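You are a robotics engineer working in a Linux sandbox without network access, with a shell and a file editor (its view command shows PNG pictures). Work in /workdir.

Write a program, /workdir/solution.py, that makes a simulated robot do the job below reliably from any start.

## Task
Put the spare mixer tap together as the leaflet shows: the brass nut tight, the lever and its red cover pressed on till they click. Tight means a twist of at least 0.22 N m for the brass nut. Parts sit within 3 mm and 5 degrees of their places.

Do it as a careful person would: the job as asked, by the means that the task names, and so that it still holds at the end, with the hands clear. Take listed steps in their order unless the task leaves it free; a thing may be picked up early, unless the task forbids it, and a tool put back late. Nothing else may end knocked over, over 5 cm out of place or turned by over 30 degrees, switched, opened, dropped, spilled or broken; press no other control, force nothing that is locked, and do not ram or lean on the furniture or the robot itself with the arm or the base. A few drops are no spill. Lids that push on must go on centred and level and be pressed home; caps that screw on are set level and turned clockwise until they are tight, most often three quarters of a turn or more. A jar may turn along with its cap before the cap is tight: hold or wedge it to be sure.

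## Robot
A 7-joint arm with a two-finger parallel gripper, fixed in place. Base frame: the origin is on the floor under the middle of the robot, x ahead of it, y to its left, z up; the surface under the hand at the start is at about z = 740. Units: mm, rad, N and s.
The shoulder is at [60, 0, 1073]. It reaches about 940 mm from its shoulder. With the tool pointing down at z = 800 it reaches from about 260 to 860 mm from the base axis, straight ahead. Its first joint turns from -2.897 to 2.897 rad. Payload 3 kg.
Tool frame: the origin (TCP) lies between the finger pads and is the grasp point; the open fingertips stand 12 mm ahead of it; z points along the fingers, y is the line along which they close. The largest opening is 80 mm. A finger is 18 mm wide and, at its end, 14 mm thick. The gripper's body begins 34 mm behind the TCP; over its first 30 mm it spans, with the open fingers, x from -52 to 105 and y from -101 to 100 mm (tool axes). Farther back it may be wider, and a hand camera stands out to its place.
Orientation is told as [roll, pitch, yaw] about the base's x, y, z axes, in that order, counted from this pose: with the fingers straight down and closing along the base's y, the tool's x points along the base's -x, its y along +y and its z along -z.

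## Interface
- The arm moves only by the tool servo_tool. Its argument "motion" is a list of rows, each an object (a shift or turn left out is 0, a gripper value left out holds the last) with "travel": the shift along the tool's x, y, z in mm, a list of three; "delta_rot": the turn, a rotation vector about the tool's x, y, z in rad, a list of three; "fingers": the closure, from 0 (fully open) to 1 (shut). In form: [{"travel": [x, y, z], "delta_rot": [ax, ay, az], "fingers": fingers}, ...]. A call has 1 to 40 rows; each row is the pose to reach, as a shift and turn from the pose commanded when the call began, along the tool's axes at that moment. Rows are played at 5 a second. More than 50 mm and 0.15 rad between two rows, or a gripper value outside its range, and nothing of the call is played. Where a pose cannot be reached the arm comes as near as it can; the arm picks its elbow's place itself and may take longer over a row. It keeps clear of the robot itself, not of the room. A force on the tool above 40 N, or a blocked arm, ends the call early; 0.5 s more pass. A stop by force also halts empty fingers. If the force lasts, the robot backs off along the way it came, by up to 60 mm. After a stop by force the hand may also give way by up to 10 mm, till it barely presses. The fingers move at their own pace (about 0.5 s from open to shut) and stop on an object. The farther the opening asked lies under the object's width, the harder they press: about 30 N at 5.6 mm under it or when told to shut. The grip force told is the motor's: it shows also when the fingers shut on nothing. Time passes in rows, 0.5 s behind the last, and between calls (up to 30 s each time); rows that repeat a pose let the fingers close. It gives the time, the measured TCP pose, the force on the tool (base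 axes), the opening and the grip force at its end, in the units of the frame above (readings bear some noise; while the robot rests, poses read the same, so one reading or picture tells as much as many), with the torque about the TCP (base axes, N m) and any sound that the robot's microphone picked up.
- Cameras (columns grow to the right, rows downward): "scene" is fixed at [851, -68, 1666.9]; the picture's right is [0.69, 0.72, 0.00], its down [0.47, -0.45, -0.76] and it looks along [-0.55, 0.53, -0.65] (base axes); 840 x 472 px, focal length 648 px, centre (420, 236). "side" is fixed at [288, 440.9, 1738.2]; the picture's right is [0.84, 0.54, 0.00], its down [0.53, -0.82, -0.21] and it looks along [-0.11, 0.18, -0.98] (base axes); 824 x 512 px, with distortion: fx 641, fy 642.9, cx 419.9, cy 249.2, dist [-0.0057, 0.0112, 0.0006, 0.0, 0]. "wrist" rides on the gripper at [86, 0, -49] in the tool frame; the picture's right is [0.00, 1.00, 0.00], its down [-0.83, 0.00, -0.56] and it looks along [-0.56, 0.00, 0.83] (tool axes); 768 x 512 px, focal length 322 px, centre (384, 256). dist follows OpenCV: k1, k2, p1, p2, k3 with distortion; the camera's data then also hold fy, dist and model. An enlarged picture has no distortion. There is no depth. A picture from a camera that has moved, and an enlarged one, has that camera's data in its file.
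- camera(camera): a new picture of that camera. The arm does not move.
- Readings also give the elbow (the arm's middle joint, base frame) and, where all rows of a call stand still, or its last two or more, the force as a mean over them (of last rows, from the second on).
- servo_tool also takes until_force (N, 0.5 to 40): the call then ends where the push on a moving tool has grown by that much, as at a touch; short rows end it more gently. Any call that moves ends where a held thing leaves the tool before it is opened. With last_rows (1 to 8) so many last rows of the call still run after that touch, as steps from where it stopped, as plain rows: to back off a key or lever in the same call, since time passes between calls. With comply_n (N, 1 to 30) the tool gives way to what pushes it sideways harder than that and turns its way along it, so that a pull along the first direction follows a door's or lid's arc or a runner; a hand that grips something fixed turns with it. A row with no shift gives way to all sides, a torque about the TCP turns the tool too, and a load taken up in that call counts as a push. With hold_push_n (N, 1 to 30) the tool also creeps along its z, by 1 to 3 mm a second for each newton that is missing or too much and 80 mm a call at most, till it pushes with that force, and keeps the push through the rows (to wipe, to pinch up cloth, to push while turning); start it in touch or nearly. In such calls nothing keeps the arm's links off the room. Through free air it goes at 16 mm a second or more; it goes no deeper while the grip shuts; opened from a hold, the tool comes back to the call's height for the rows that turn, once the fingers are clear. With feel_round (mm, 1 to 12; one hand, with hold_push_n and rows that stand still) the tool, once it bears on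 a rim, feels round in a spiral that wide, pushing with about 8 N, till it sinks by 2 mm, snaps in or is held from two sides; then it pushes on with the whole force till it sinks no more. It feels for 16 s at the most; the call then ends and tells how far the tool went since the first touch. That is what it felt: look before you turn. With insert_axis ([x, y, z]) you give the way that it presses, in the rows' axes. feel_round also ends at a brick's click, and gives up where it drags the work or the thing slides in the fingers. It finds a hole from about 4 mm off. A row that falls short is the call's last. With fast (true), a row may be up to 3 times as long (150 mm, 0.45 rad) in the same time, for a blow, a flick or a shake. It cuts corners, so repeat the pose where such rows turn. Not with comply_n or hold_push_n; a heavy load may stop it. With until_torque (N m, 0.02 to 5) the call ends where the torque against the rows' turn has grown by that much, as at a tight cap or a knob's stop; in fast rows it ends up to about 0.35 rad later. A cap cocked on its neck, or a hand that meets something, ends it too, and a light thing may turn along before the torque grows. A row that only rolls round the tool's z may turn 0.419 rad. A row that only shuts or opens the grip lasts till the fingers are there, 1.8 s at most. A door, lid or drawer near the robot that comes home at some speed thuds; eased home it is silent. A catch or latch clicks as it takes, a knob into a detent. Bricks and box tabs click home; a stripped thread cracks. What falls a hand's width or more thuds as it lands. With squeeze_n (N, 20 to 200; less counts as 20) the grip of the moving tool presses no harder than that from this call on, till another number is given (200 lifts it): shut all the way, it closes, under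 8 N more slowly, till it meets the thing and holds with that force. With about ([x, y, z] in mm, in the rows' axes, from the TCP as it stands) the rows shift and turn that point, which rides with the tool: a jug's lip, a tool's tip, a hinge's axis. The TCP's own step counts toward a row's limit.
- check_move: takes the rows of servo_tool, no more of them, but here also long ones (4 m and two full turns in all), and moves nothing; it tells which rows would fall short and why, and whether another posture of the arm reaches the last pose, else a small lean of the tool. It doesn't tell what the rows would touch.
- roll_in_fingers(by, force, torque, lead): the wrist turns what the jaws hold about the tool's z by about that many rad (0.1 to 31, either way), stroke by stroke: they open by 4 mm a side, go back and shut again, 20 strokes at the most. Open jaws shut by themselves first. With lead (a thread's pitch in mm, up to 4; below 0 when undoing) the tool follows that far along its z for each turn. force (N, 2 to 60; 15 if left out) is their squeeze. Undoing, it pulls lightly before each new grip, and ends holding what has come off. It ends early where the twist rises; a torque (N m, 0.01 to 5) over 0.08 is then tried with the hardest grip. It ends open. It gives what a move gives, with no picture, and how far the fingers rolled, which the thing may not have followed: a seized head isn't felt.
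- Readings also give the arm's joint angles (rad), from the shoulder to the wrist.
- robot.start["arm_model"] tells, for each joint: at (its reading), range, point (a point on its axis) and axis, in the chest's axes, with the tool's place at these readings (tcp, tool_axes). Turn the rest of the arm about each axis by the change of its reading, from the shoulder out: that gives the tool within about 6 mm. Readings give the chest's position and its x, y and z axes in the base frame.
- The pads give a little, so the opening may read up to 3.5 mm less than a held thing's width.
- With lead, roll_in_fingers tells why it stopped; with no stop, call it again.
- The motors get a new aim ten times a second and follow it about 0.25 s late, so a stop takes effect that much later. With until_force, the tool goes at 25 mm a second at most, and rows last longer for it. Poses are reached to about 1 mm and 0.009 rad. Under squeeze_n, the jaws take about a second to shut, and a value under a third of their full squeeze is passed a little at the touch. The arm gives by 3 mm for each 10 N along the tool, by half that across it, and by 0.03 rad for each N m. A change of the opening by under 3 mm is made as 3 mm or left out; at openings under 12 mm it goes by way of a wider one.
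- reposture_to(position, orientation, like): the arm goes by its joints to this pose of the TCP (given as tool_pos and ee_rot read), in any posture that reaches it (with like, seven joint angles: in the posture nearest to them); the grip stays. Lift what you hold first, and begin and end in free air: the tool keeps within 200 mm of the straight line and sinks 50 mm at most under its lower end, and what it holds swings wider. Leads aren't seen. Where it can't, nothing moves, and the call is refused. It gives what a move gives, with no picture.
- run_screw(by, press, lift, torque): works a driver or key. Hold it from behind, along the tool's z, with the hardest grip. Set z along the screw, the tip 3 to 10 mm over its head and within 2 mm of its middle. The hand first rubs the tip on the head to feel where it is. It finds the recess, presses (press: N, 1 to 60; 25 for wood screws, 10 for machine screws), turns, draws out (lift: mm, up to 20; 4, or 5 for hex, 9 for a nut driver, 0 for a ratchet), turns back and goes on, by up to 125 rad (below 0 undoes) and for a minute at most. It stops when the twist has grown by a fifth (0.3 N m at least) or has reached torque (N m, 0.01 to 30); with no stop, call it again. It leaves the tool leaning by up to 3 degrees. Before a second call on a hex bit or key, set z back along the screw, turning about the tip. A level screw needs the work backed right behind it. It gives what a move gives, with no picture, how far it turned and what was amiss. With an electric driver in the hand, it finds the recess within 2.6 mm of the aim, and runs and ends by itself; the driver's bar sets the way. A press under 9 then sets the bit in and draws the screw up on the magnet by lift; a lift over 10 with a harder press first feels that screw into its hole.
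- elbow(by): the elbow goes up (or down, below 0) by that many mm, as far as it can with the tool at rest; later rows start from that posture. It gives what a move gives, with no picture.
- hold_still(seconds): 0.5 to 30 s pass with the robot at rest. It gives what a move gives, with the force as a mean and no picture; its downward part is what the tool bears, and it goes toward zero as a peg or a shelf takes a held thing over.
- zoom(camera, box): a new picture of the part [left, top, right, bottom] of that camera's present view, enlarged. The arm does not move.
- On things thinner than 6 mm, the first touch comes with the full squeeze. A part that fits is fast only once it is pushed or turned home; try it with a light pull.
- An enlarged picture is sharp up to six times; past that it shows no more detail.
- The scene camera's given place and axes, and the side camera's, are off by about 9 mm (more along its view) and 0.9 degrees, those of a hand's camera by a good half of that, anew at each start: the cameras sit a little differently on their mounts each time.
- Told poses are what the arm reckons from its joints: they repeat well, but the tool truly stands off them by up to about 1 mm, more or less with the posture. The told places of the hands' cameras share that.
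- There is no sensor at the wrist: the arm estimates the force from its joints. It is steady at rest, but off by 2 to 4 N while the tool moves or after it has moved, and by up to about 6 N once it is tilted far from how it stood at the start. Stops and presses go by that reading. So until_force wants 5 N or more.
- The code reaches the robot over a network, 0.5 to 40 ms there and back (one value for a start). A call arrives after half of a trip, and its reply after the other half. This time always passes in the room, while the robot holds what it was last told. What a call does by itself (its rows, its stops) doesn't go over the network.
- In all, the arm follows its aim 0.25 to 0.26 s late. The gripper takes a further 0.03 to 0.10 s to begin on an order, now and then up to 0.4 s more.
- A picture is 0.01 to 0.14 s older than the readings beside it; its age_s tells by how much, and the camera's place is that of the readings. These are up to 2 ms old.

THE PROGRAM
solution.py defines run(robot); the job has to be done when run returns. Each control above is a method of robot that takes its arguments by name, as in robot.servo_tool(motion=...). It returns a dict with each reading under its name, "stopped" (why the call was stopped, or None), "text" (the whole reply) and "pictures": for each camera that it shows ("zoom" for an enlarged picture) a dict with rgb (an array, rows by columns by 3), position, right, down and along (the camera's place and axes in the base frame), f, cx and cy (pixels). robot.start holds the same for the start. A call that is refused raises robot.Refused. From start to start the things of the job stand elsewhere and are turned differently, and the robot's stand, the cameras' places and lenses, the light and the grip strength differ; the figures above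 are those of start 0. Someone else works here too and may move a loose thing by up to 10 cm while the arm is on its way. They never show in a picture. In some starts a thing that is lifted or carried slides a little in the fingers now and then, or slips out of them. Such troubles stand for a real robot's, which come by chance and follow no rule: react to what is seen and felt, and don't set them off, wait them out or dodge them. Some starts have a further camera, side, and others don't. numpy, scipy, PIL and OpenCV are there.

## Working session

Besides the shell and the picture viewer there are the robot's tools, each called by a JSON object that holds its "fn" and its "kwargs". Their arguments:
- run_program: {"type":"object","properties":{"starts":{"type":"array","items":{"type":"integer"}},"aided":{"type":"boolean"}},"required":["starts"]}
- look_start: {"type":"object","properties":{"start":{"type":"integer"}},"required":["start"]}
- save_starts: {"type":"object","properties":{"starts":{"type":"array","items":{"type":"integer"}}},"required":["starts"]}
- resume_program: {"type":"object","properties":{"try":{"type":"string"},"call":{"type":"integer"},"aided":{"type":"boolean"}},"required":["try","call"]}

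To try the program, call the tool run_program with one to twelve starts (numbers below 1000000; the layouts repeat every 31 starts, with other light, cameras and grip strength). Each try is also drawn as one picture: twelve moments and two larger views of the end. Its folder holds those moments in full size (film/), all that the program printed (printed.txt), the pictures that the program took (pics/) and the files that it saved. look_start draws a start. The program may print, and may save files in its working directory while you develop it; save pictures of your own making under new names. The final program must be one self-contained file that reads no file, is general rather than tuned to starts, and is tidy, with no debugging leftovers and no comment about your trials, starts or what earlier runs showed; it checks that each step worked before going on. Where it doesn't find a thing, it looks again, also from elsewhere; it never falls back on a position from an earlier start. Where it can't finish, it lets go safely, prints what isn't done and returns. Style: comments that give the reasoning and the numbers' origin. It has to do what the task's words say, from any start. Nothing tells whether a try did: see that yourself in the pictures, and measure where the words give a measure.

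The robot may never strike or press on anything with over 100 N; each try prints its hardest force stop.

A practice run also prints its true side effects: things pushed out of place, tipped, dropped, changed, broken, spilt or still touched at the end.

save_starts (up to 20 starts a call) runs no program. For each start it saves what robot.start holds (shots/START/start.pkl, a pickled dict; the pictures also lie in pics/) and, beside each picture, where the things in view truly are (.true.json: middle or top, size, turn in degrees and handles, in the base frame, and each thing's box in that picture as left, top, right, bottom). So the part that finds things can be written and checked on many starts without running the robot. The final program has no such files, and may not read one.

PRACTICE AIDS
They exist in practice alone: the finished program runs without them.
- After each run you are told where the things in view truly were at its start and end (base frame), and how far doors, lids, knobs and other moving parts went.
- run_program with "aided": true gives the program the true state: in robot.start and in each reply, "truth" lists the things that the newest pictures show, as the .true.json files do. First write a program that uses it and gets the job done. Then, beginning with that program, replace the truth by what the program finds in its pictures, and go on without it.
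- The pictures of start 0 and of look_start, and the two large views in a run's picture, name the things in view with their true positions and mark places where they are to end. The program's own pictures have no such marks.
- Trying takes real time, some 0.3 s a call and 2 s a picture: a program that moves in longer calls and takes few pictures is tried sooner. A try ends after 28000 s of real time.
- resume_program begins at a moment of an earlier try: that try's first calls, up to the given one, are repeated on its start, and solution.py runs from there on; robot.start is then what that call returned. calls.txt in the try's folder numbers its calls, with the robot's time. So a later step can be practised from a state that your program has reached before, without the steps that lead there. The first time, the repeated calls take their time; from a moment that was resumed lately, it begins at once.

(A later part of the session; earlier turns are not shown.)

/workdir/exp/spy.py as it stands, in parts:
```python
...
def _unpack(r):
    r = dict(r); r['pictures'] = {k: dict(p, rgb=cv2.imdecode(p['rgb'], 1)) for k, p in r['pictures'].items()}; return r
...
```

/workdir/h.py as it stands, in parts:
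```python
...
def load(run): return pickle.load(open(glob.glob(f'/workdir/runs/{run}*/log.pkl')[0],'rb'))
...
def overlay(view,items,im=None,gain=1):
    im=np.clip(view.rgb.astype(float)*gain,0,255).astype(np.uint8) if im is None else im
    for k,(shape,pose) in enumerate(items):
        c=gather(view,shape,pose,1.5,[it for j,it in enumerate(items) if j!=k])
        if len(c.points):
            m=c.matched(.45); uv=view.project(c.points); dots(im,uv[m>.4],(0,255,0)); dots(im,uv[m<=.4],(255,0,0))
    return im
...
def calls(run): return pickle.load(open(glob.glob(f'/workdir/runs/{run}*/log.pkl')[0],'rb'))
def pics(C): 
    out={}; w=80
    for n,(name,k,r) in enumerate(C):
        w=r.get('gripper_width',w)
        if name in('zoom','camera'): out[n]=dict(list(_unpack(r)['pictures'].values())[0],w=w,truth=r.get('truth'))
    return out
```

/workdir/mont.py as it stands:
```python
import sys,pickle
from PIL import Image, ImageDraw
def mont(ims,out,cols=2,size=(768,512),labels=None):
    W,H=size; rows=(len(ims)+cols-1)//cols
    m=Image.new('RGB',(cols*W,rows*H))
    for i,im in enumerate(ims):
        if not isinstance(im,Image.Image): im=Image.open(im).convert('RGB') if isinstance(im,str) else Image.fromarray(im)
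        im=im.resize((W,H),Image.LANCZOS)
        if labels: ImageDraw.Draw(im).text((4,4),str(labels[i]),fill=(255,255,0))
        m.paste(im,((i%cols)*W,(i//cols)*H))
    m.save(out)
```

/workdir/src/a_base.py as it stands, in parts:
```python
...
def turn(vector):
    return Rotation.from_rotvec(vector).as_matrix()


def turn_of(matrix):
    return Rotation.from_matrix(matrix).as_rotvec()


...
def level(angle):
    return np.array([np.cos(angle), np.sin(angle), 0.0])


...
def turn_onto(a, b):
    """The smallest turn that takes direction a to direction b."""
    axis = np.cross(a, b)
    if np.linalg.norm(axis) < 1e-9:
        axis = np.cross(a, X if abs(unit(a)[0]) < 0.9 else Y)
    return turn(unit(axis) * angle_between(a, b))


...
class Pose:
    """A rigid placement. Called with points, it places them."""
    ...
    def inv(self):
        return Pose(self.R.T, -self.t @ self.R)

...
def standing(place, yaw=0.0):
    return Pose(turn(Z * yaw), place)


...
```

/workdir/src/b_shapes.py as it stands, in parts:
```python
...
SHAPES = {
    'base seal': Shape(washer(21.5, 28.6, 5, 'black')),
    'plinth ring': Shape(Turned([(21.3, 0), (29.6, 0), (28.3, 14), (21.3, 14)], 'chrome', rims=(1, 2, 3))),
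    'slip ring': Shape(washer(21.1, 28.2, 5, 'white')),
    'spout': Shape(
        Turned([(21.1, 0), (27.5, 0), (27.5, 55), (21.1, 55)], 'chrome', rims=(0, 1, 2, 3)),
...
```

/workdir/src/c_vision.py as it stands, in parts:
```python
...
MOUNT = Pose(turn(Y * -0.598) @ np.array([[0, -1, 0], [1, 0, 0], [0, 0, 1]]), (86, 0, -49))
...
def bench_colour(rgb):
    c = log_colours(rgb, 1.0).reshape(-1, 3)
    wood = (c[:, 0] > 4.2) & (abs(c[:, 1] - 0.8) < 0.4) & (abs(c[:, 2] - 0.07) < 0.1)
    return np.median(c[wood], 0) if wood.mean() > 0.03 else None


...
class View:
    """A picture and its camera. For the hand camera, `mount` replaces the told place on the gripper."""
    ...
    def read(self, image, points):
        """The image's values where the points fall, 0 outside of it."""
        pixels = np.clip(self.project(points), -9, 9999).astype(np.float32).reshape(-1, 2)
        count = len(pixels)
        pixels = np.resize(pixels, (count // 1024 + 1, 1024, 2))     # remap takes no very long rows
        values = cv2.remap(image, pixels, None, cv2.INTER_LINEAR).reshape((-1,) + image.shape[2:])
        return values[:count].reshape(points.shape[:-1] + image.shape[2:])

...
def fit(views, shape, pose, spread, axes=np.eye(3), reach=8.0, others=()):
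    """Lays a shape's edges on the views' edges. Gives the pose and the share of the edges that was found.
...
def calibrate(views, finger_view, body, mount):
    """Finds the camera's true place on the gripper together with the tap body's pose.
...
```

{"fn": "resume_program", "kwargs": {"try": "007_start3", "call": 148, "aided": true}}

```text
start 3: the program ran to its end; ended at 482 s after 110 calls; force stops 5, the hardest at 58 N; side effects: none; picture: runs/008_start3/film.png
truly, at the start (base frame, mm): base seal middle [478.0, 79.0, 762.0], turned -102.0 degrees; plinth ring middle [659.0, -356.0, 747.0], turned 169.0 degrees; slip ring middle [566.0, 61.0, 762.0], turned -102.0 degrees; swivel spout middle [568.0, 152.0, 797.0], turned 168.0 degrees; slip ring middle [654.0, 42.0, 762.0], turned -102.0 degrees; tap cartridge middle [414.0, -131.0, 774.0], turned -37.0 degrees; dome cover middle [508.0, -83.0, 758.0], turned 38.0 degrees; brass nut middle [591.0, -271.0, 748.0], turned -61.0 degrees; spare tap lever middle [441.0, -343.0, 758.0], turned -101.0 degrees; screw cover middle [535.0, -207.0, 746.0], turned -78.0 degrees; rail knob middle [578.0, 305.0, 752.0], turned -90.0 degrees; rail knob middle [578.0, 245.0, 752.0], turned -90.0 degrees; cutlery pot middle [673.0, 275.0, 787.0], turned -90.0 degrees; tap parts board middle [575.0, 105.0, 766.0], turned -102.0 degrees; rack base middle [623.0, 510.0, 755.0], turned -90.0 degrees
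truly, at the end (base frame, mm): base seal middle [478.0, 79.0, 762.0], turned -101.0 degrees; plinth ring middle [618.0, -130.0, 759.0], turned -180.0 degrees; slip ring middle [619.0, -130.0, 769.0], turned 163.0 degrees; swivel spout middle [632.0, -57.0, 815.0], turned -101.0 degrees; slip ring middle [653.0, 42.0, 762.0], turned -102.0 degrees; tap cartridge middle [618.0, -130.0, 859.0], turned -34.0 degrees; dome cover middle [617.0, -130.0, 854.0], turned 42.0 degrees; brass nut middle [618.0, -130.0, 855.0], turned 22.0 degrees; spare tap lever middle [618.0, -93.0, 895.0], turned -90.0 degrees; screw cover middle [618.0, -130.0, 908.0], turned -76.0 degrees; tap parts board middle [574.0, 105.0, 766.0], turned -102.0 degrees; rail knob middle [578.0, 245.0, 752.0], turned -90.0 degrees; rail knob middle [578.0, 305.0, 752.0], turned -90.0 degrees; cutlery pot middle [673.0, 275.0, 787.0], turned -90.0 degrees
[477.5 80.6 769.6] [0.003 0.003 -0.209] F[1.0 0.6 -0.7] T[-0.08 0.02 -0.06] w69.9/0.0 
  [246] t467.9 2 until_force=8 [477.2 78.2 766.7] [-0.007 -0.002 -0.209] F[1.1 0.8 -0.5] T[-0.04 0.13 -0.13] w69.9/0.1 
  [247] t469.6 5  [477.2 78.2 766.7] [-0.007 -0.002 -0.218] F[1.3 1.2 -0.6] T[-0.07 0.2 -0.08] w52.3/0.4 
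  [248] t471.0 4  [477.3 78.3 776.5] [-0.007 -0.002 -0.22] F[1.2 1.0 -1.3] T[-0.05 0.1 -0.08] w52.1/0.6 
  [249] pic
SEAL 52 [{'name': 'base seal', 'centre': [478.0, 78.0, 768.0], 'size': [57.0, 57.0, 5.0], 'yaw': -101.0, 'tilt': 0, 'foot_top_z': [765.0, 770.0]}]
  [250] t472.4 4  [477.1 78.4 766.7] [-0.007 -0.002 -0.22] F[0.6 -1.2 2.2] T[0.07 0.01 0.1] w52.3/0.6 
  [251] t473.5 3  [477.1 78.4 766.7] [-0.007 -0.002 -0.211] F[0.7 -0.5 0.6] T[0.09 0.03 0.11] w70.1/0.1 
  [252] t474.4 2 until_force=8 [477.3 79.8 767.7] [0.003 0.005 -0.211] F[1.1 -0.4 -0.2] T[0.0 0.04 0.02] w70.1/0.0 
  [253] t476.7 5  [477.3 80.0 768.0] [0.003 0.005 -0.211] F[1.2 -0.4 0.0] T[0.0 0.04 0.02] w51.0/0.3 
  [254] t478.0 4  [477.2 79.4 778.3] [0.003 0.005 -0.211] F[0.3 -1.0 -2.1] T[0.16 0.13 0.03] w48.5/1.0 
  [255] pic
SEAL 50 [{'name': 'base seal', 'centre': [478.0, 79.0, 766.0], 'size': [57.0, 57.0, 5.0], 'yaw': -101.0, 'tilt': 0, 'foot_top_z': [763.0, 769.0]}]
  [256] t479.4 4  [477.6 79.1 768.3] [0.003 0.003 -0.209] F[0.7 -0.9 2.1] T[0.08 0.1 0.03] w49.1/1.3 
  [257] t480.8 3  [477.5 79.2 768.3] [0.003 0.003 -0.209] F[0.7 -0.2 0.6] T[0.09 0.1 0.04] w69.9/0.0 
  [258] t482.5 6  [476.8 79.5 867.9] [0.003 0.003 -0.209] F[0.2 -0.3 -1.1] T[0.07 -0.05 -0.07] w69.9/0.1 
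real 463.4021189212799
```

```bash
cd /workdir; ls runs | tail -2; sed -n '/@@@@/,$p' runs/008*/printed.txt | grep -v '^ *$' | grep -E '^[^ ]|until|squeeze|sound|stop|roll|w5[0-5]' | cut -c1-420
```

```text
007_start3
008_start3
@@@@
  [149] t289.7 roll_in_fingers by=14,force=20,torque=0.3,lead=1.5 [617.7 -129.7 864.1] [-0.011 -0.012 -0.187] F[0.8 -1.0 -0.6] T[0.11 0.02 0.04] w74.3/0.2 fingers rolled: 13.998 | strokes: 6
{'stopped': None, 'clock': 289.7, 'tool_pos': [617.7, -129.7, 864.1], 'ee_rot': [-0.011, -0.012, -0.187], 'wrist_force': [0.8, -1.0, -0.6], 'mean force': [0.75, -1.0, -0.57], 'wrist_torque': [0.11, 0.02, 0.04], 'gripper_width': 74.3, 'gripper_force': 0.2, 'joint angles': [1.836, -0.819, -2.005, 2.073, -0.993, 0.925, 0.588], 'stops so far': '5, the hardest at 58 N', 'fingers rolled': 13.998, 'strokes': 6}
[{'name': 'brass nut', 'centre': [618.0, -130.0, 857.0], 'size': [50.0, 50.0, 17.0], 'yaw': -48.0, 'tilt': 0, 'foot_top_z': [848.0, 865.0]}]
  [151] t326.8 roll_in_fingers by=14,force=20,torque=0.3,lead=1.5 [618.3 -129.7 862.8] [-0.016 0.0 0.592] F[-0.1 0.5 -1.3] T[0.1 -0.13 0.04] w75.0/0.0 fingers rolled: 5.096 | strokes: 5 | stopped: the twist at the wrist rose to the torque asked for
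{'stopped': 'the twist at the wrist rose to the torque asked for', 'clock': 326.8, 'tool_pos': [618.3, -129.7, 862.8], 'ee_rot': [-0.016, 0.0, 0.592], 'wrist_force': [-0.1, 0.5, -1.3], 'mean force': [0.09, 0.52, -1.43], 'wrist_torque': [0.1, -0.13, 0.04], 'gripper_width': 75.0, 'gripper_force': 0.0, 'joint angles': [1.782, -0.934, -1.922, 2.059, -1.107, 1.018, -0.138], 'stops so far': '5, the hardest at 58 N', 'finge
[{'name': 'brass nut', 'centre': [618.0, -130.0, 855.0], 'size': [50.0, 50.0, 17.0], 'yaw': 22.0, 'tilt': 0, 'foot_top_z': [847.0, 864.0]}]
TRUTH [('plinth ri', [618.0, -130.0, 759.0], 0, -180.0), ('slip ring', [619.0, -130.0, 769.0], 0, 163.0), ('swivel sp', [632.0, -57.0, 815.0], 1, -101.0), ('tap cartr', [618.0, -130.0, 859.0], 0, -34.0), ('brass nut', [618.0, -130.0, 855.0], 0, 22.0)]
===== dome cover
fit [509.92 -82.86 739.57] 7.243576090533906e-09 0.5858733569159166
  [160] t336.7 6 until_force=8 [509.4 -82.6 766.0] [-0.004 0.0 -0.3] F[1.6 0.4 -1.3] T[-0.01 0.12 0.05] w79.8/0.1 
  [165] t342.4 6 squeeze_n=200 [509.2 -82.9 765.8] [0.005 -0.001 -0.302] F[1.0 0.3 -0.9] T[-0.11 -0.02 0.05] w56.5/24.2 
held [-0.05 -0.06 25.96] -> [-0.25  0.07 25.72] [-0.14 -0.17  0.  ] 0.7485766164425094
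  [175] t358.6 27 until_force=6 [618.1 -129.6 861.6] [0.009 -0.002 -0.227] F[-0.3 0.0 2.0] T[0.1 -0.06 0.03] w56.5/24.0 stopped in row 24: FORCE
TRUTH [('plinth ri', [618.0, -130.0, 759.0], 0, -180.0), ('slip ring', [619.0, -130.0, 769.0], 0, 163.0), ('swivel sp', [632.0, -57.0, 815.0], 1, -101.0), ('tap cartr', [618.0, -130.0, 859.0], 0, -34.0), ('dome cove', [618.0, -130.0, 854.0], 0, 42.0), ('brass nut', [618.0, -130.0, 855.0], 0, 22.0)]
===== lever
fit [ 434.35 -380.05  739.45] -1.7750661447861997 0.6681625520346254
  [182] t369.1 7 until_force=8 [433.8 -380.7 759.7] [0.002 0.007 1.379] F[1.4 0.3 -0.1] T[0.06 -0.04 0.03] w80.0/0.1 
  [184] t372.0 6 squeeze_n=200 [433.9 -380.2 759.6] [-0.002 -0.002 1.379] F[1.4 0.1 -0.7] T[0.13 0.02 0.09] w42.0/23.7 
held [-0.02  0.11 20.14] -> [ 0.73  0.12 21.06] [-0.02  4.74  0.59] 0.752446854164908
  [194] t387.9 30 until_force=6 [618.3 -130.9 897.8] [-0.002 -0.082 1.574] F[0.1 0.8 1.8] T[0.05 -0.11 0.04] w42.0/23.9 stopped in row 19: FORCE
TRUTH [('plinth ri', [618.0, -130.0, 759.0], 0, -180.0), ('slip ring', [619.0, -130.0, 769.0], 0, 163.0), ('swivel sp', [632.0, -57.0, 815.0], 1, -101.0), ('tap cartr', [618.0, -130.0, 859.0], 0, -34.0), ('dome cove', [618.0, -130.0, 854.0], 0, 42.0), ('brass nut', [618.0, -130.0, 855.0], 0, 22.0), ('spare tap', [618.0, -93.0, 896.0], 0, -90.0)]
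  [196] t389.8 18 until_force=10 [618.3 -130.9 897.8] [-0.002 -0.082 1.574] F[-0.3 0.8 1.9] T[-0.02 -0.08 -0.01] w42.0/24.0 stopped in row 7: FORCE
  [197] t392.2 18 until_force=15 [618.4 -130.9 897.7] [-0.002 -0.082 1.574] F[-0.3 0.1 3.1] T[0.08 -0.02 0.03] w42.0/23.7 stopped in row 10: FORCE
  [198] t395.2 18 until_force=20 [618.0 -130.6 896.4] [-0.002 -0.082 1.574] F[-2.2 1.1 -0.6] T[0.07 -0.13 0.01] w42.0/23.8 heard: snap | stopped in row 12: FORCE
  [199] t398.7 18 until_force=28 [617.9 -130.5 895.9] [-0.002 -0.082 1.574] F[0.6 0.9 -1.6] T[0.0 -0.01 -0.06] w42.0/23.8 stopped in row 15: FORCE
TRUTH [('plinth ri', [618.0, -130.0, 759.0], 0, -180.0), ('slip ring', [619.0, -130.0, 769.0], 0, 163.0), ('swivel sp', [632.0, -57.0, 815.0], 1, -101.0), ('tap cartr', [618.0, -130.0, 859.0], 0, -34.0), ('dome cove', [618.0, -130.0, 854.0], 0, 42.0), ('brass nut', [618.0, -130.0, 855.0], 0, 22.0), ('spare tap', [618.0, -93.0, 895.0], 0, -90.0)]
===== red cover
fit [ 536.24 -207.47  740.06] 2.0722628082707177e-09 0.8540236430979408
  [206] t409.6 7 until_force=8 [534.8 -207.9 753.9] [-0.003 -0.002 -0.302] F[0.5 0.2 -0.4] T[-0.09 -0.03 -0.04] w80.0/0.0 
  [208] t413.1 6 squeeze_n=200 [535.6 -206.6 753.8] [0.0 0.005 -0.302] F[1.3 -1.3 -0.7] T[0.0 0.05 0.02] w17.0/24.3 
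held [-0.02 -0.55 13.69] -> [-0.38  0.04 13.4 ] [0.27 0.86 0.  ] 0.9207815381192305
  [218] t427.9 28 until_force=5 [617.9 -129.9 919.2] [0.007 -0.012 -0.227] F[2.0 0.3 0.9] T[-0.05 0.17 0.05] w16.8/24.0 stopped in row 18: FORCE
TRUTH [('plinth ri', [618.0, -130.0, 759.0], 0, -180.0), ('slip ring', [619.0, -130.0, 769.0], 0, 163.0), ('swivel sp', [632.0, -57.0, 815.0], 1, -101.0), ('tap cartr', [618.0, -130.0, 859.0], 0, -34.0), ('dome cove', [618.0, -130.0, 854.0], 0, 42.0), ('brass nut', [618.0, -130.0, 855.0], 0, 22.0), ('spare tap', [618.0, -93.0, 895.0], 0, -90.0), ('screw cov', [618.0, -130.0, 912.0], 1, -76.0)]
  [220] t429.8 18 until_force=10 [617.4 -130.1 919.2] [0.007 -0.012 -0.227] F[1.4 -0.1 1.3] T[-0.06 0.15 -0.01] w17.0/23.8 stopped in row 6: FORCE
  [221] t432.8 18 until_force=15 [617.9 -130.6 914.7] [0.003 -0.014 -0.225] F[3.9 -1.7 0.4] T[0.0 0.03 -0.08] w17.0/24.0 heard: snap | stopped in row 12: FORCE
  [222] t435.6 18 until_force=20 [618.1 -130.7 914.6] [0.003 -0.007 -0.225] F[3.4 -1.4 0.8] T[0.08 0.07 0.04] w17.0/23.7 stopped in row 11: FORCE
  [223] t439.1 18 until_force=28 [618.1 -130.6 914.6] [0.0 -0.016 -0.223] F[3.5 -1.6 1.7] T[0.08 0.07 0.07] w17.0/24.2 stopped in row 15: FORCE
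TRUTH [('plinth ri', [618.0, -130.0, 759.0], 0, -180.0), ('slip ring', [619.0, -130.0, 769.0], 0, 163.0), ('swivel sp', [632.0, -57.0, 815.0], 1, -101.0), ('tap cartr', [618.0, -130.0, 859.0], 0, -34.0), ('dome cove', [617.0, -130.0, 854.0], 0, 42.0), ('brass nut', [618.0, -130.0, 855.0], 0, 22.0), ('spare tap', [618.0, -93.0, 895.0], 0, -90.0), ('screw cov', [618.0, -130.0, 908.0], 0, -76.0)]
  [228] t447.2 6 until_force=8 [477.8 79.5 768.9] [-0.003 -0.003 -0.211] F[1.6 1.3 -0.2] T[-0.22 0.21 0.01] w80.0/0.0 
  [229] t448.9 5  [477.8 79.5 769.0] [-0.002 0.005 -0.211] F[0.4 1.1 -0.1] T[-0.06 0.0 -0.01] w55.4/0.6 
  [230] t450.3 4  [477.9 79.3 778.5] [-0.002 0.003 -0.211] F[-0.2 0.6 -1.1] T[0.02 -0.04 0.03] w55.4/1.3 
SEAL 55 [{'name': 'base seal', 'centre': [477.0, 79.0, 768.0], 'size': [57.0, 57.0, 5.0], 'yaw': -102.0, 'tilt': 0, 'foot_top_z': [765.0, 771.0]}]
  [232] t451.7 4  [477.6 79.2 769.1] [-0.002 0.005 -0.211] F[1.0 0.5 1.8] T[-0.01 0.12 0.12] w55.6/1.7 
  [234] t453.9 2 until_force=8 [476.9 79.3 767.8] [0.004 -0.007 -0.211] F[1.6 -0.1 1.0] T[-0.01 -0.01 0.17] w69.5/0.0 
  [235] t455.7 5  [477.3 80.2 768.0] [0.004 -0.007 -0.203] F[1.5 -0.3 0.3] T[0.05 0.04 0.13] w54.2/1.8 
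  [236] t457.0 4  [477.1 79.7 777.7] [0.004 -0.005 -0.202] F[0.4 -1.5 -0.7] T[0.19 0.12 0.01] w54.0/0.4 
SEAL 54 [{'name': 'base seal', 'centre': [477.0, 80.0, 768.0], 'size': [57.0, 57.0, 5.0], 'yaw': -102.0, 'tilt': 0, 'foot_top_z': [765.0, 771.0]}]
  [238] t458.4 4  [477.2 80.0 767.7] [0.003 -0.007 -0.201] F[0.3 -1.0 0.2] T[0.02 -0.06 -0.02] w54.2/1.5 
  [240] t460.7 2 until_force=8 [477.2 79.6 768.4] [-0.002 0.005 -0.211] F[-0.2 0.0 -0.7] T[0.14 0.04 0.01] w69.9/0.1 
  [241] t462.4 5  [477.1 79.6 768.4] [-0.002 0.005 -0.211] F[-0.3 0.2 -0.5] T[0.13 0.06 0.01] w53.3/1.5 
  [242] t463.8 4  [477.7 79.6 778.1] [-0.002 0.005 -0.211] F[0.5 -0.7 -1.0] T[0.07 0.1 -0.01] w53.1/0.3 
SEAL 53 [{'name': 'base seal', 'centre': [478.0, 80.0, 767.0], 'size': [57.0, 57.0, 5.0], 'yaw': -102.0, 'tilt': 0, 'foot_top_z': [765.0, 770.0]}]
  [244] t465.1 4  [477.6 80.4 769.7] [0.002 0.003 -0.209] F[0.8 0.3 4.6] T[0.1 0.11 -0.06] w52.9/0.1 
  [246] t467.9 2 until_force=8 [477.2 78.2 766.7] [-0.007 -0.002 -0.209] F[1.1 0.8 -0.5] T[-0.04 0.13 -0.13] w69.9/0.1 
  [247] t469.6 5  [477.2 78.2 766.7] [-0.007 -0.002 -0.218] F[1.3 1.2 -0.6] T[-0.07 0.2 -0.08] w52.3/0.4 
  [248] t471.0 4  [477.3 78.3 776.5] [-0.007 -0.002 -0.22] F[1.2 1.0 -1.3] T[-0.05 0.1 -0.08] w52.1/0.6 
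SEAL 52 [{'name': 'base seal', 'centre': [478.0, 78.0, 768.0], 'size': [57.0, 57.0, 5.0], 'yaw': -101.0, 'tilt': 0, 'foot_top_z': [765.0, 770.0]}]
  [250] t472.4 4  [477.1 78.4 766.7] [-0.007 -0.002 -0.22] F[0.6 -1.2 2.2] T[0.07 0.01 0.1] w52.3/0.6 
  [252] t474.4 2 until_force=8 [477.3 79.8 767.7] [0.003 0.005 -0.211] F[1.1 -0.4 -0.2] T[0.0 0.04 0.02] w70.1/0.0 
  [253] t476.7 5  [477.3 80.0 768.0] [0.003 0.005 -0.211] F[1.2 -0.4 0.0] T[0.0 0.04 0.02] w51.0/0.3 
SEAL 50 [{'name': 'base seal', 'centre': [478.0, 79.0, 766.0], 'size': [57.0, 57.0, 5.0], 'yaw': -101.0, 'tilt': 0, 'foot_top_z': [763.0, 769.0]}]
real 463.4021189212799
```

```bash
cd /workdir; python - <<'E'
exec(open('/workdir/h.py').read())
C=calls('008'); P=pics(C); ks=[k for k in P if k>=148]
mont([P[k]['rgb'] for k in ks][:20],'pics/a.png',4,(480,320),labels=ks)
last=None
for n,(nm,k,r) in enumerate(C):
    if 'joint angles' in r and nm not in('zoom',):
        q=np.array(r['joint angles'])
        if last is None or abs(q[2]-last[2])>.25: print(n,r['tool_pos'],r['ee_rot'][2],q,r['elbow'],r.get("joints allow a turn about the tool's z of")); last=q
print([ (n,r['heard']) for n,(nm,k,r) in enumerate(C) if 'heard' in r])
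E
```

```text
0 [395.8, 280.7, 1052.1] 0.0 [ 0.66 -0.31  0.03  2.46  0.01  0.99  0.69] [44.9, -9.0, 1398.9] None
1 [618.0, -129.9, 914.4] 1.37 [ 0.23  0.32 -0.47  2.13  0.21  0.74 -1.75] [233.0, 2.1, 1349.9] [4.363, -1.92]
3 [618.2, -129.2, 915.6] -0.223 [ 0.51  0.39 -0.76  2.12  0.38  0.77 -0.26] [240.1, 35.9, 1342.8] [2.618, -3.665]
5 [618.0, -130.5, 915.6] -1.829 [ 0.74  0.52 -1.02  2.1   0.6   0.85  1.2 ] [251.0, 81.0, 1325.8] [1.047, -5.236]
11 [477.9, 80.4, 787.2] 1.361 [ 0.96  0.4  -0.62  2.57  0.77  0.33 -1.73] [206.0, 124.1, 1338.0] [4.014, -3.316]
16 [477.6, 80.6, 950.4] 1.363 [ 1.18 -0.32 -1.02  2.6  -0.4   0.75 -0.88] [104.0, -78.9, 1387.0] [3.142, -3.316]
28 [659.8, -356.2, 769.6] -0.501 [ 0.05  1.08 -0.75  1.5   0.86  0.91 -0.48] [369.8, -40.0, 1169.1] [2.618, -4.014]
46 [617.7, -130.4, 940.6] -0.239 [ 0.78  0.47 -1.06  2.1   0.55  0.87 -0.36] [237.0, 75.0, 1337.0] [2.793, -3.491]
48 [565.2, 60.8, 831.9] 1.358 [ 0.86  0.42 -0.69  2.34  0.54  0.53 -1.62] [221.9, 109.0, 1335.0] [4.014, -3.142]
55 [564.5, 60.1, 949.9] 1.365 [ 1.06  0.09 -0.94  2.34  0.11  0.75 -1.33] [156.0, 35.2, 1383.0] [4.014, -2.269]
78 [495.1, 167.5, 950.8] -0.21 [ 2.12  0.31 -1.74  2.46  0.45  0.78  0.25] [85.8, 114.0, 1378.0] [2.269, -4.014]
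79 [618.5, -129.6, 915.1] 1.562 [ 1.92 -0.54 -2.1   2.1  -0.63  0.85 -1.37] [194.2, -161.9, 1323.1] [3.665, -2.443]
110 [627.4, -140.4, 908.6] -0.227 [ 2.13 -0.46 -2.35  2.06 -0.39  0.8   0.24] [211.0, -131.8, 1330.1] [1.92, -4.189]
114 [413.5, -131.4, 847.8] -0.302 [ 1.72  0.   -2.07  2.8   0.01  0.34 -0.07] [136.8, -29.1, 1388.9] [2.094, -3.491]
116 [413.8, -131.2, 803.9] -0.3 [ 1.97 -0.24 -2.46  2.75 -0.61  0.26  0.39] [160.0, -105.9, 1365.0] [1.92, -4.363]
120 [413.4, -130.3, 950.3] -0.295 [ 1.92  0.5  -2.21  2.74  0.56  0.8  -0.47] [84.9, 124.0, 1374.1] [2.967, -3.491]
135 [591.7, -271.2, 771.2] -0.398 [ 2.01 -0.8  -2.49  1.96 -0.79  0.65  0.43] [221.0, -225.0, 1247.0] [1.92, -4.189]
139 [592.9, -272.7, 949.7] -0.396 [ 1.79 -0.48 -2.2   1.99 -0.48  0.92  0.24] [166.0, -169.1, 1331.9] [1.92, -4.189]
140 [618.5, -129.1, 924.6] 1.264 [ 1.79 -0.68 -1.93  2.07 -0.79  0.97 -0.97] [182.9, -198.8, 1300.9] [3.491, -2.793]
160 [509.4, -82.6, 766.0] -0.3 [ 1.85 -0.77 -2.2   2.39 -1.24  0.64  0.96] [195.1, -225.1, 1266.9] [1.571, -4.538]
167 [509.5, -83.2, 950.3] -0.3 [ 1.27 -0.6  -1.45  2.46 -0.78  0.93  0.68] [87.1, -187.2, 1339.1] [1.745, -4.538]
168 [618.4, -129.4, 933.3] -0.228 [ 1.76 -0.7  -1.88  2.06 -0.82  1.01  0.53] [178.0, -204.9, 1298.1] [1.745, -4.363]
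186 [434.3, -379.9, 949.2] 1.379 [ 0.97 -0.98 -1.6   2.17 -1.07  1.23 -1.47] [-20.0, -264.0, 1247.1] [4.014, -2.269]
203 [534.1, -206.8, 813.5] -0.293 [ 1.66 -0.74 -2.13  2.25 -1.02  0.73  0.56] [150.9, -238.9, 1276.1] [1.92, -4.363]
210 [535.5, -207.0, 950.2] -0.3 [ 1.33 -0.57 -1.7   2.26 -0.72  0.94  0.39] [96.1, -194.0, 1333.1] [2.094, -4.363]
221 [617.9, -130.6, 914.7] -0.225 [ 1.79 -0.68 -1.95  2.09 -0.81  0.93  0.53] [184.0, -200.0, 1299.0] [1.92, -4.363]
227 [476.5, 79.1, 789.1] -0.21 [ 2.31 -0.5  -2.3   2.54 -1.01  0.44  1.12] [239.9, -106.0, 1324.2] [1.222, -4.887]
258 [476.8, 79.5, 867.9] -0.209 [ 1.86 -0.32 -1.77  2.62 -0.62  0.55  0.84] [171.0, -87.0, 1368.1] [1.571, -4.887]
[(198, 'snap'), (221, 'snap')]
```

View /workdir/pics/a.png

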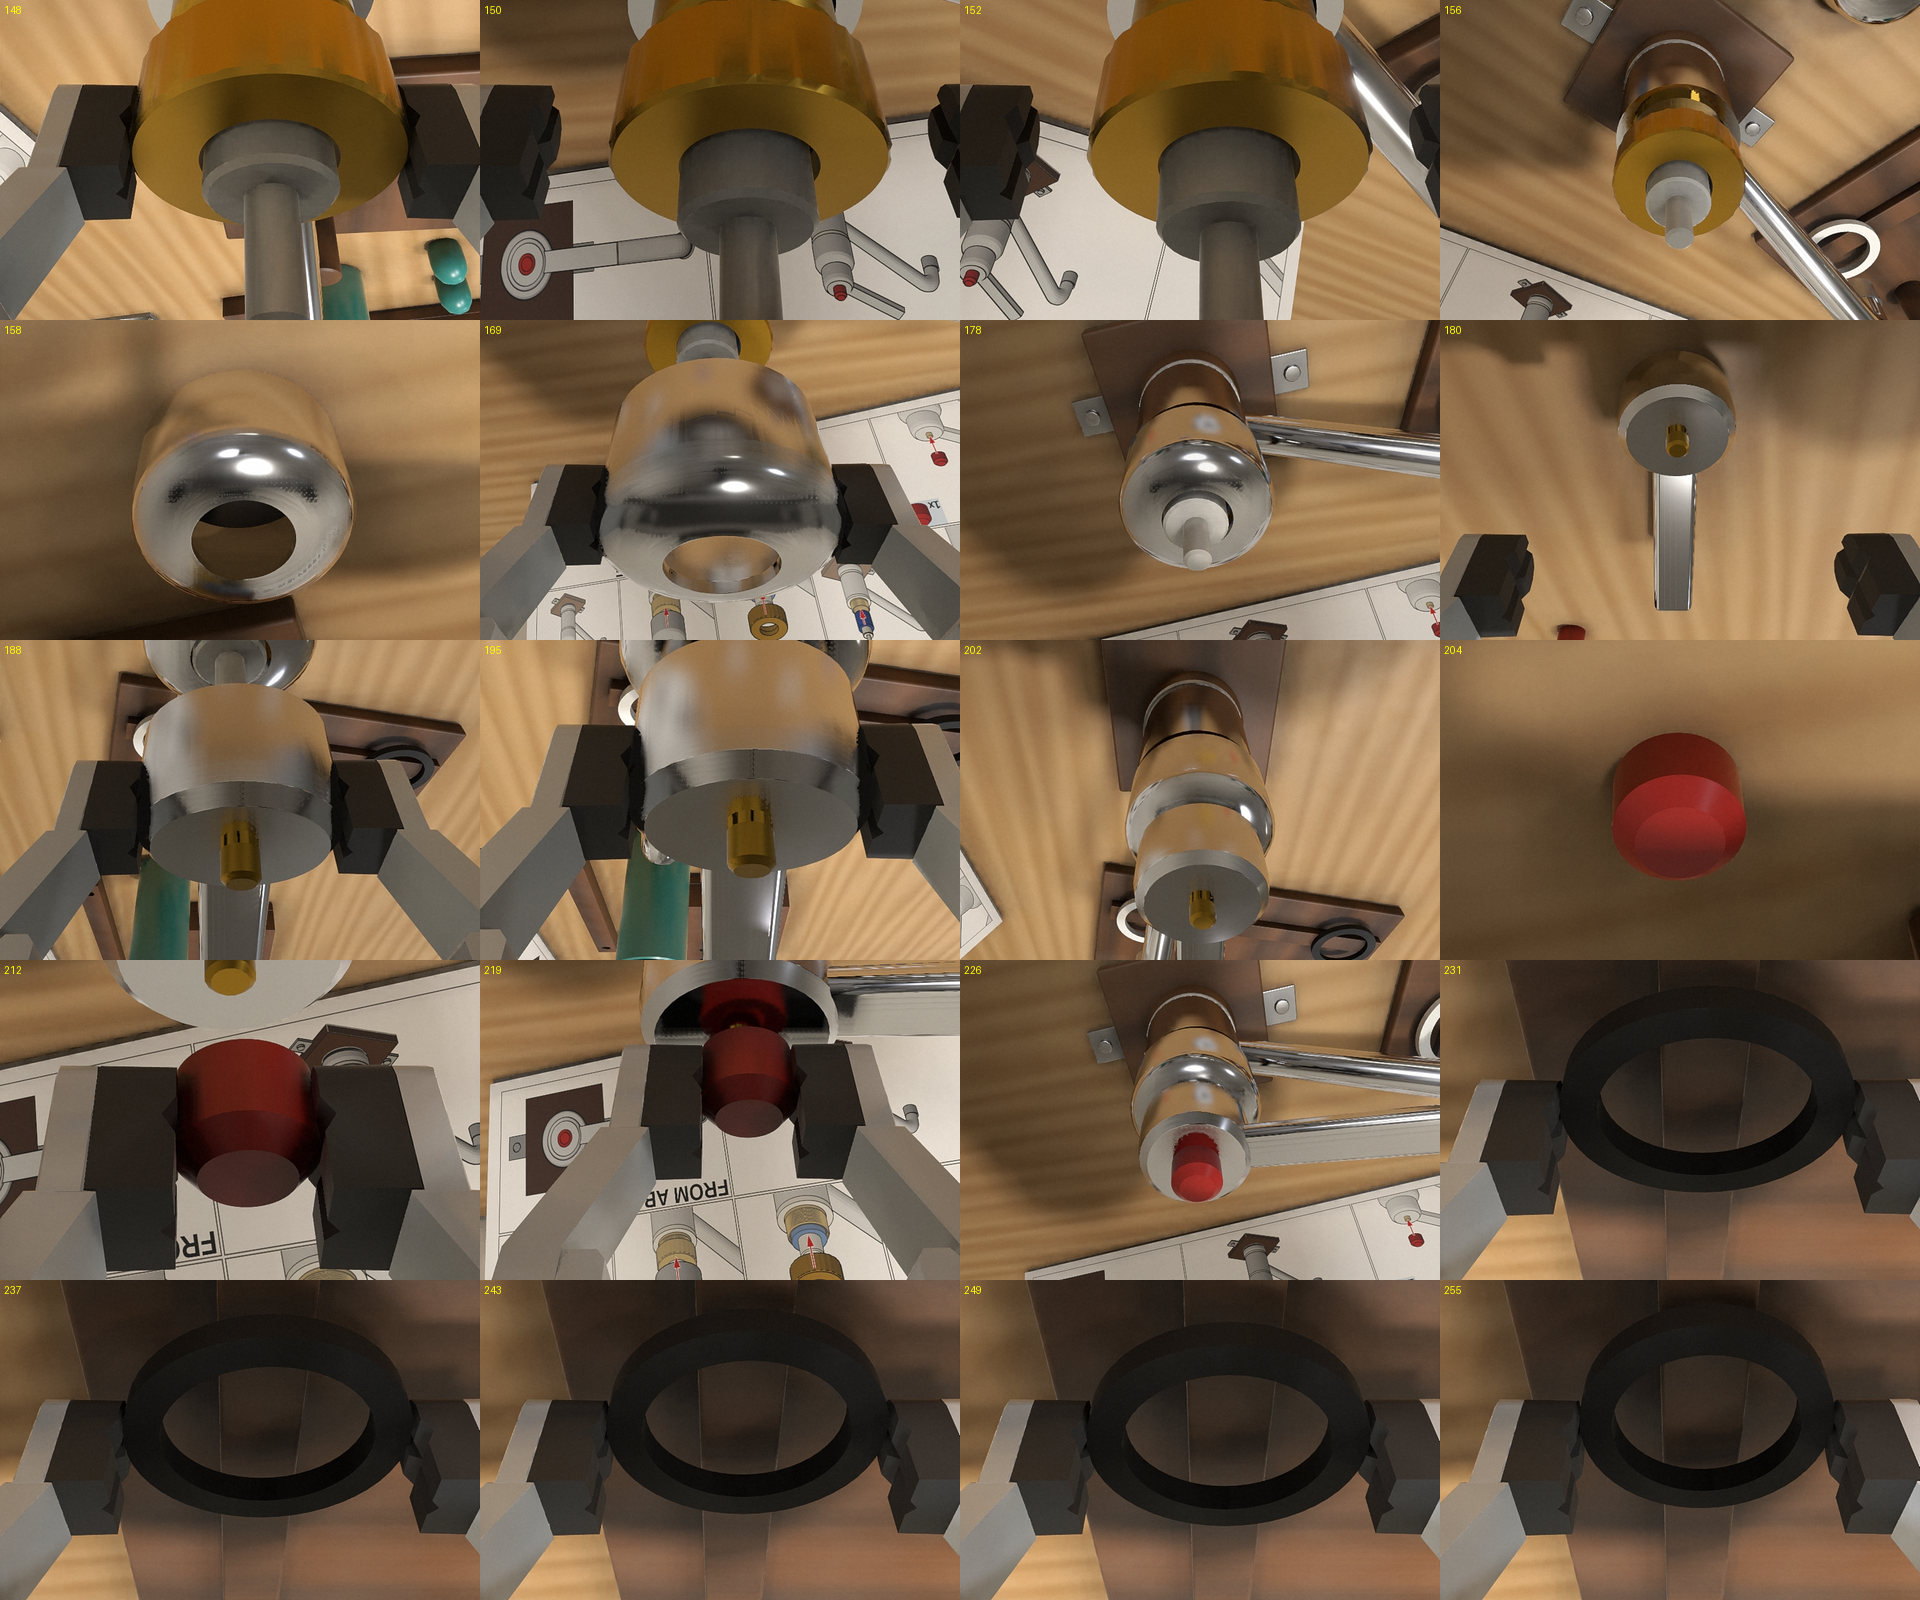

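```bash
cd /workdir; cat > t20.py <<'E'
exec(open('h.py').read())
C=calls('008'); P=pics(C); bench=bench_colour(_unpack(C[0][2])['pictures']['wrist']['rgb'])
V=lambda k,m:View(P[k],bench,m,P[k]['w'])
mount,tap,q=calibrate([V(k,MOUNT) for k in (2,4,6)],V(7,MOUNT),standing((618.6,-129.9,740),-1.571),MOUNT)
pickle.dump((mount.R,mount.t),open('m8.pkl','wb'))
sh=SHAPES['lever']; ims=[]
for k,p0 in ((180,standing((434.3,-380,739.5),-1.775)),(188,None),(195,None),(202,standing((618.5,-130,876),-1.571))):
    v=V(k,mount); sp=[2,2,.7,0,0,.03]
    if p0 is None: p0=standing(v.tool.t-Z*20,-1.571); sp=[2,.3,1,.01,.05,.02]
    p,q=fit([v],sh,p0,sp,axes=v.tool.R,reach=5); print(k,p.t,v.tool.inv()(p.t),turn_of(turn_onto(Z,p.axis))*57.3,q); ims.append(overlay(v,[(sh,p)]))
L=load('004'); m9=MOUNT@Pose(turn(np.array([1.13,-3.75,4.24])/1000),[.08,.35,13.02])
for d in L[18:20]:
    v=View(d,bench,m9); p,q=fit([v],sh,standing(np.array([459,633,740])+level(1.7)*38,1.7),[4,4,.5,0,0,.05]); print(p.t,q); ims.append(overlay(v,[(sh,p)]))
mont(ims,'pics/a.png',2,(900,600))
E
python t20.py
```

```text
180 [ 434.41 -379.8   739.08] [-0.5  -0.3  81.81] [-0.  0.  0.] 0.7077630490185245
188 [ 618.19 -131.11  905.83] [ 0.65  0.06 21.1 ] [-4.86  0.13  0.  ] 0.7415657241387712
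195 [ 618.9  -130.29  876.54] [ 1.05  0.11 20.98] [-0.42  0.11  0.  ] 0.7634960638461755
202 [ 618.42 -130.3   875.66] [ 5.58  0.67 64.01] [0.   0.01 0.  ] 0.7067854480484433
[455.39 670.55 739.67] 0.644536960367099
[451.94 673.18 739.83] 0.510632468088776
```

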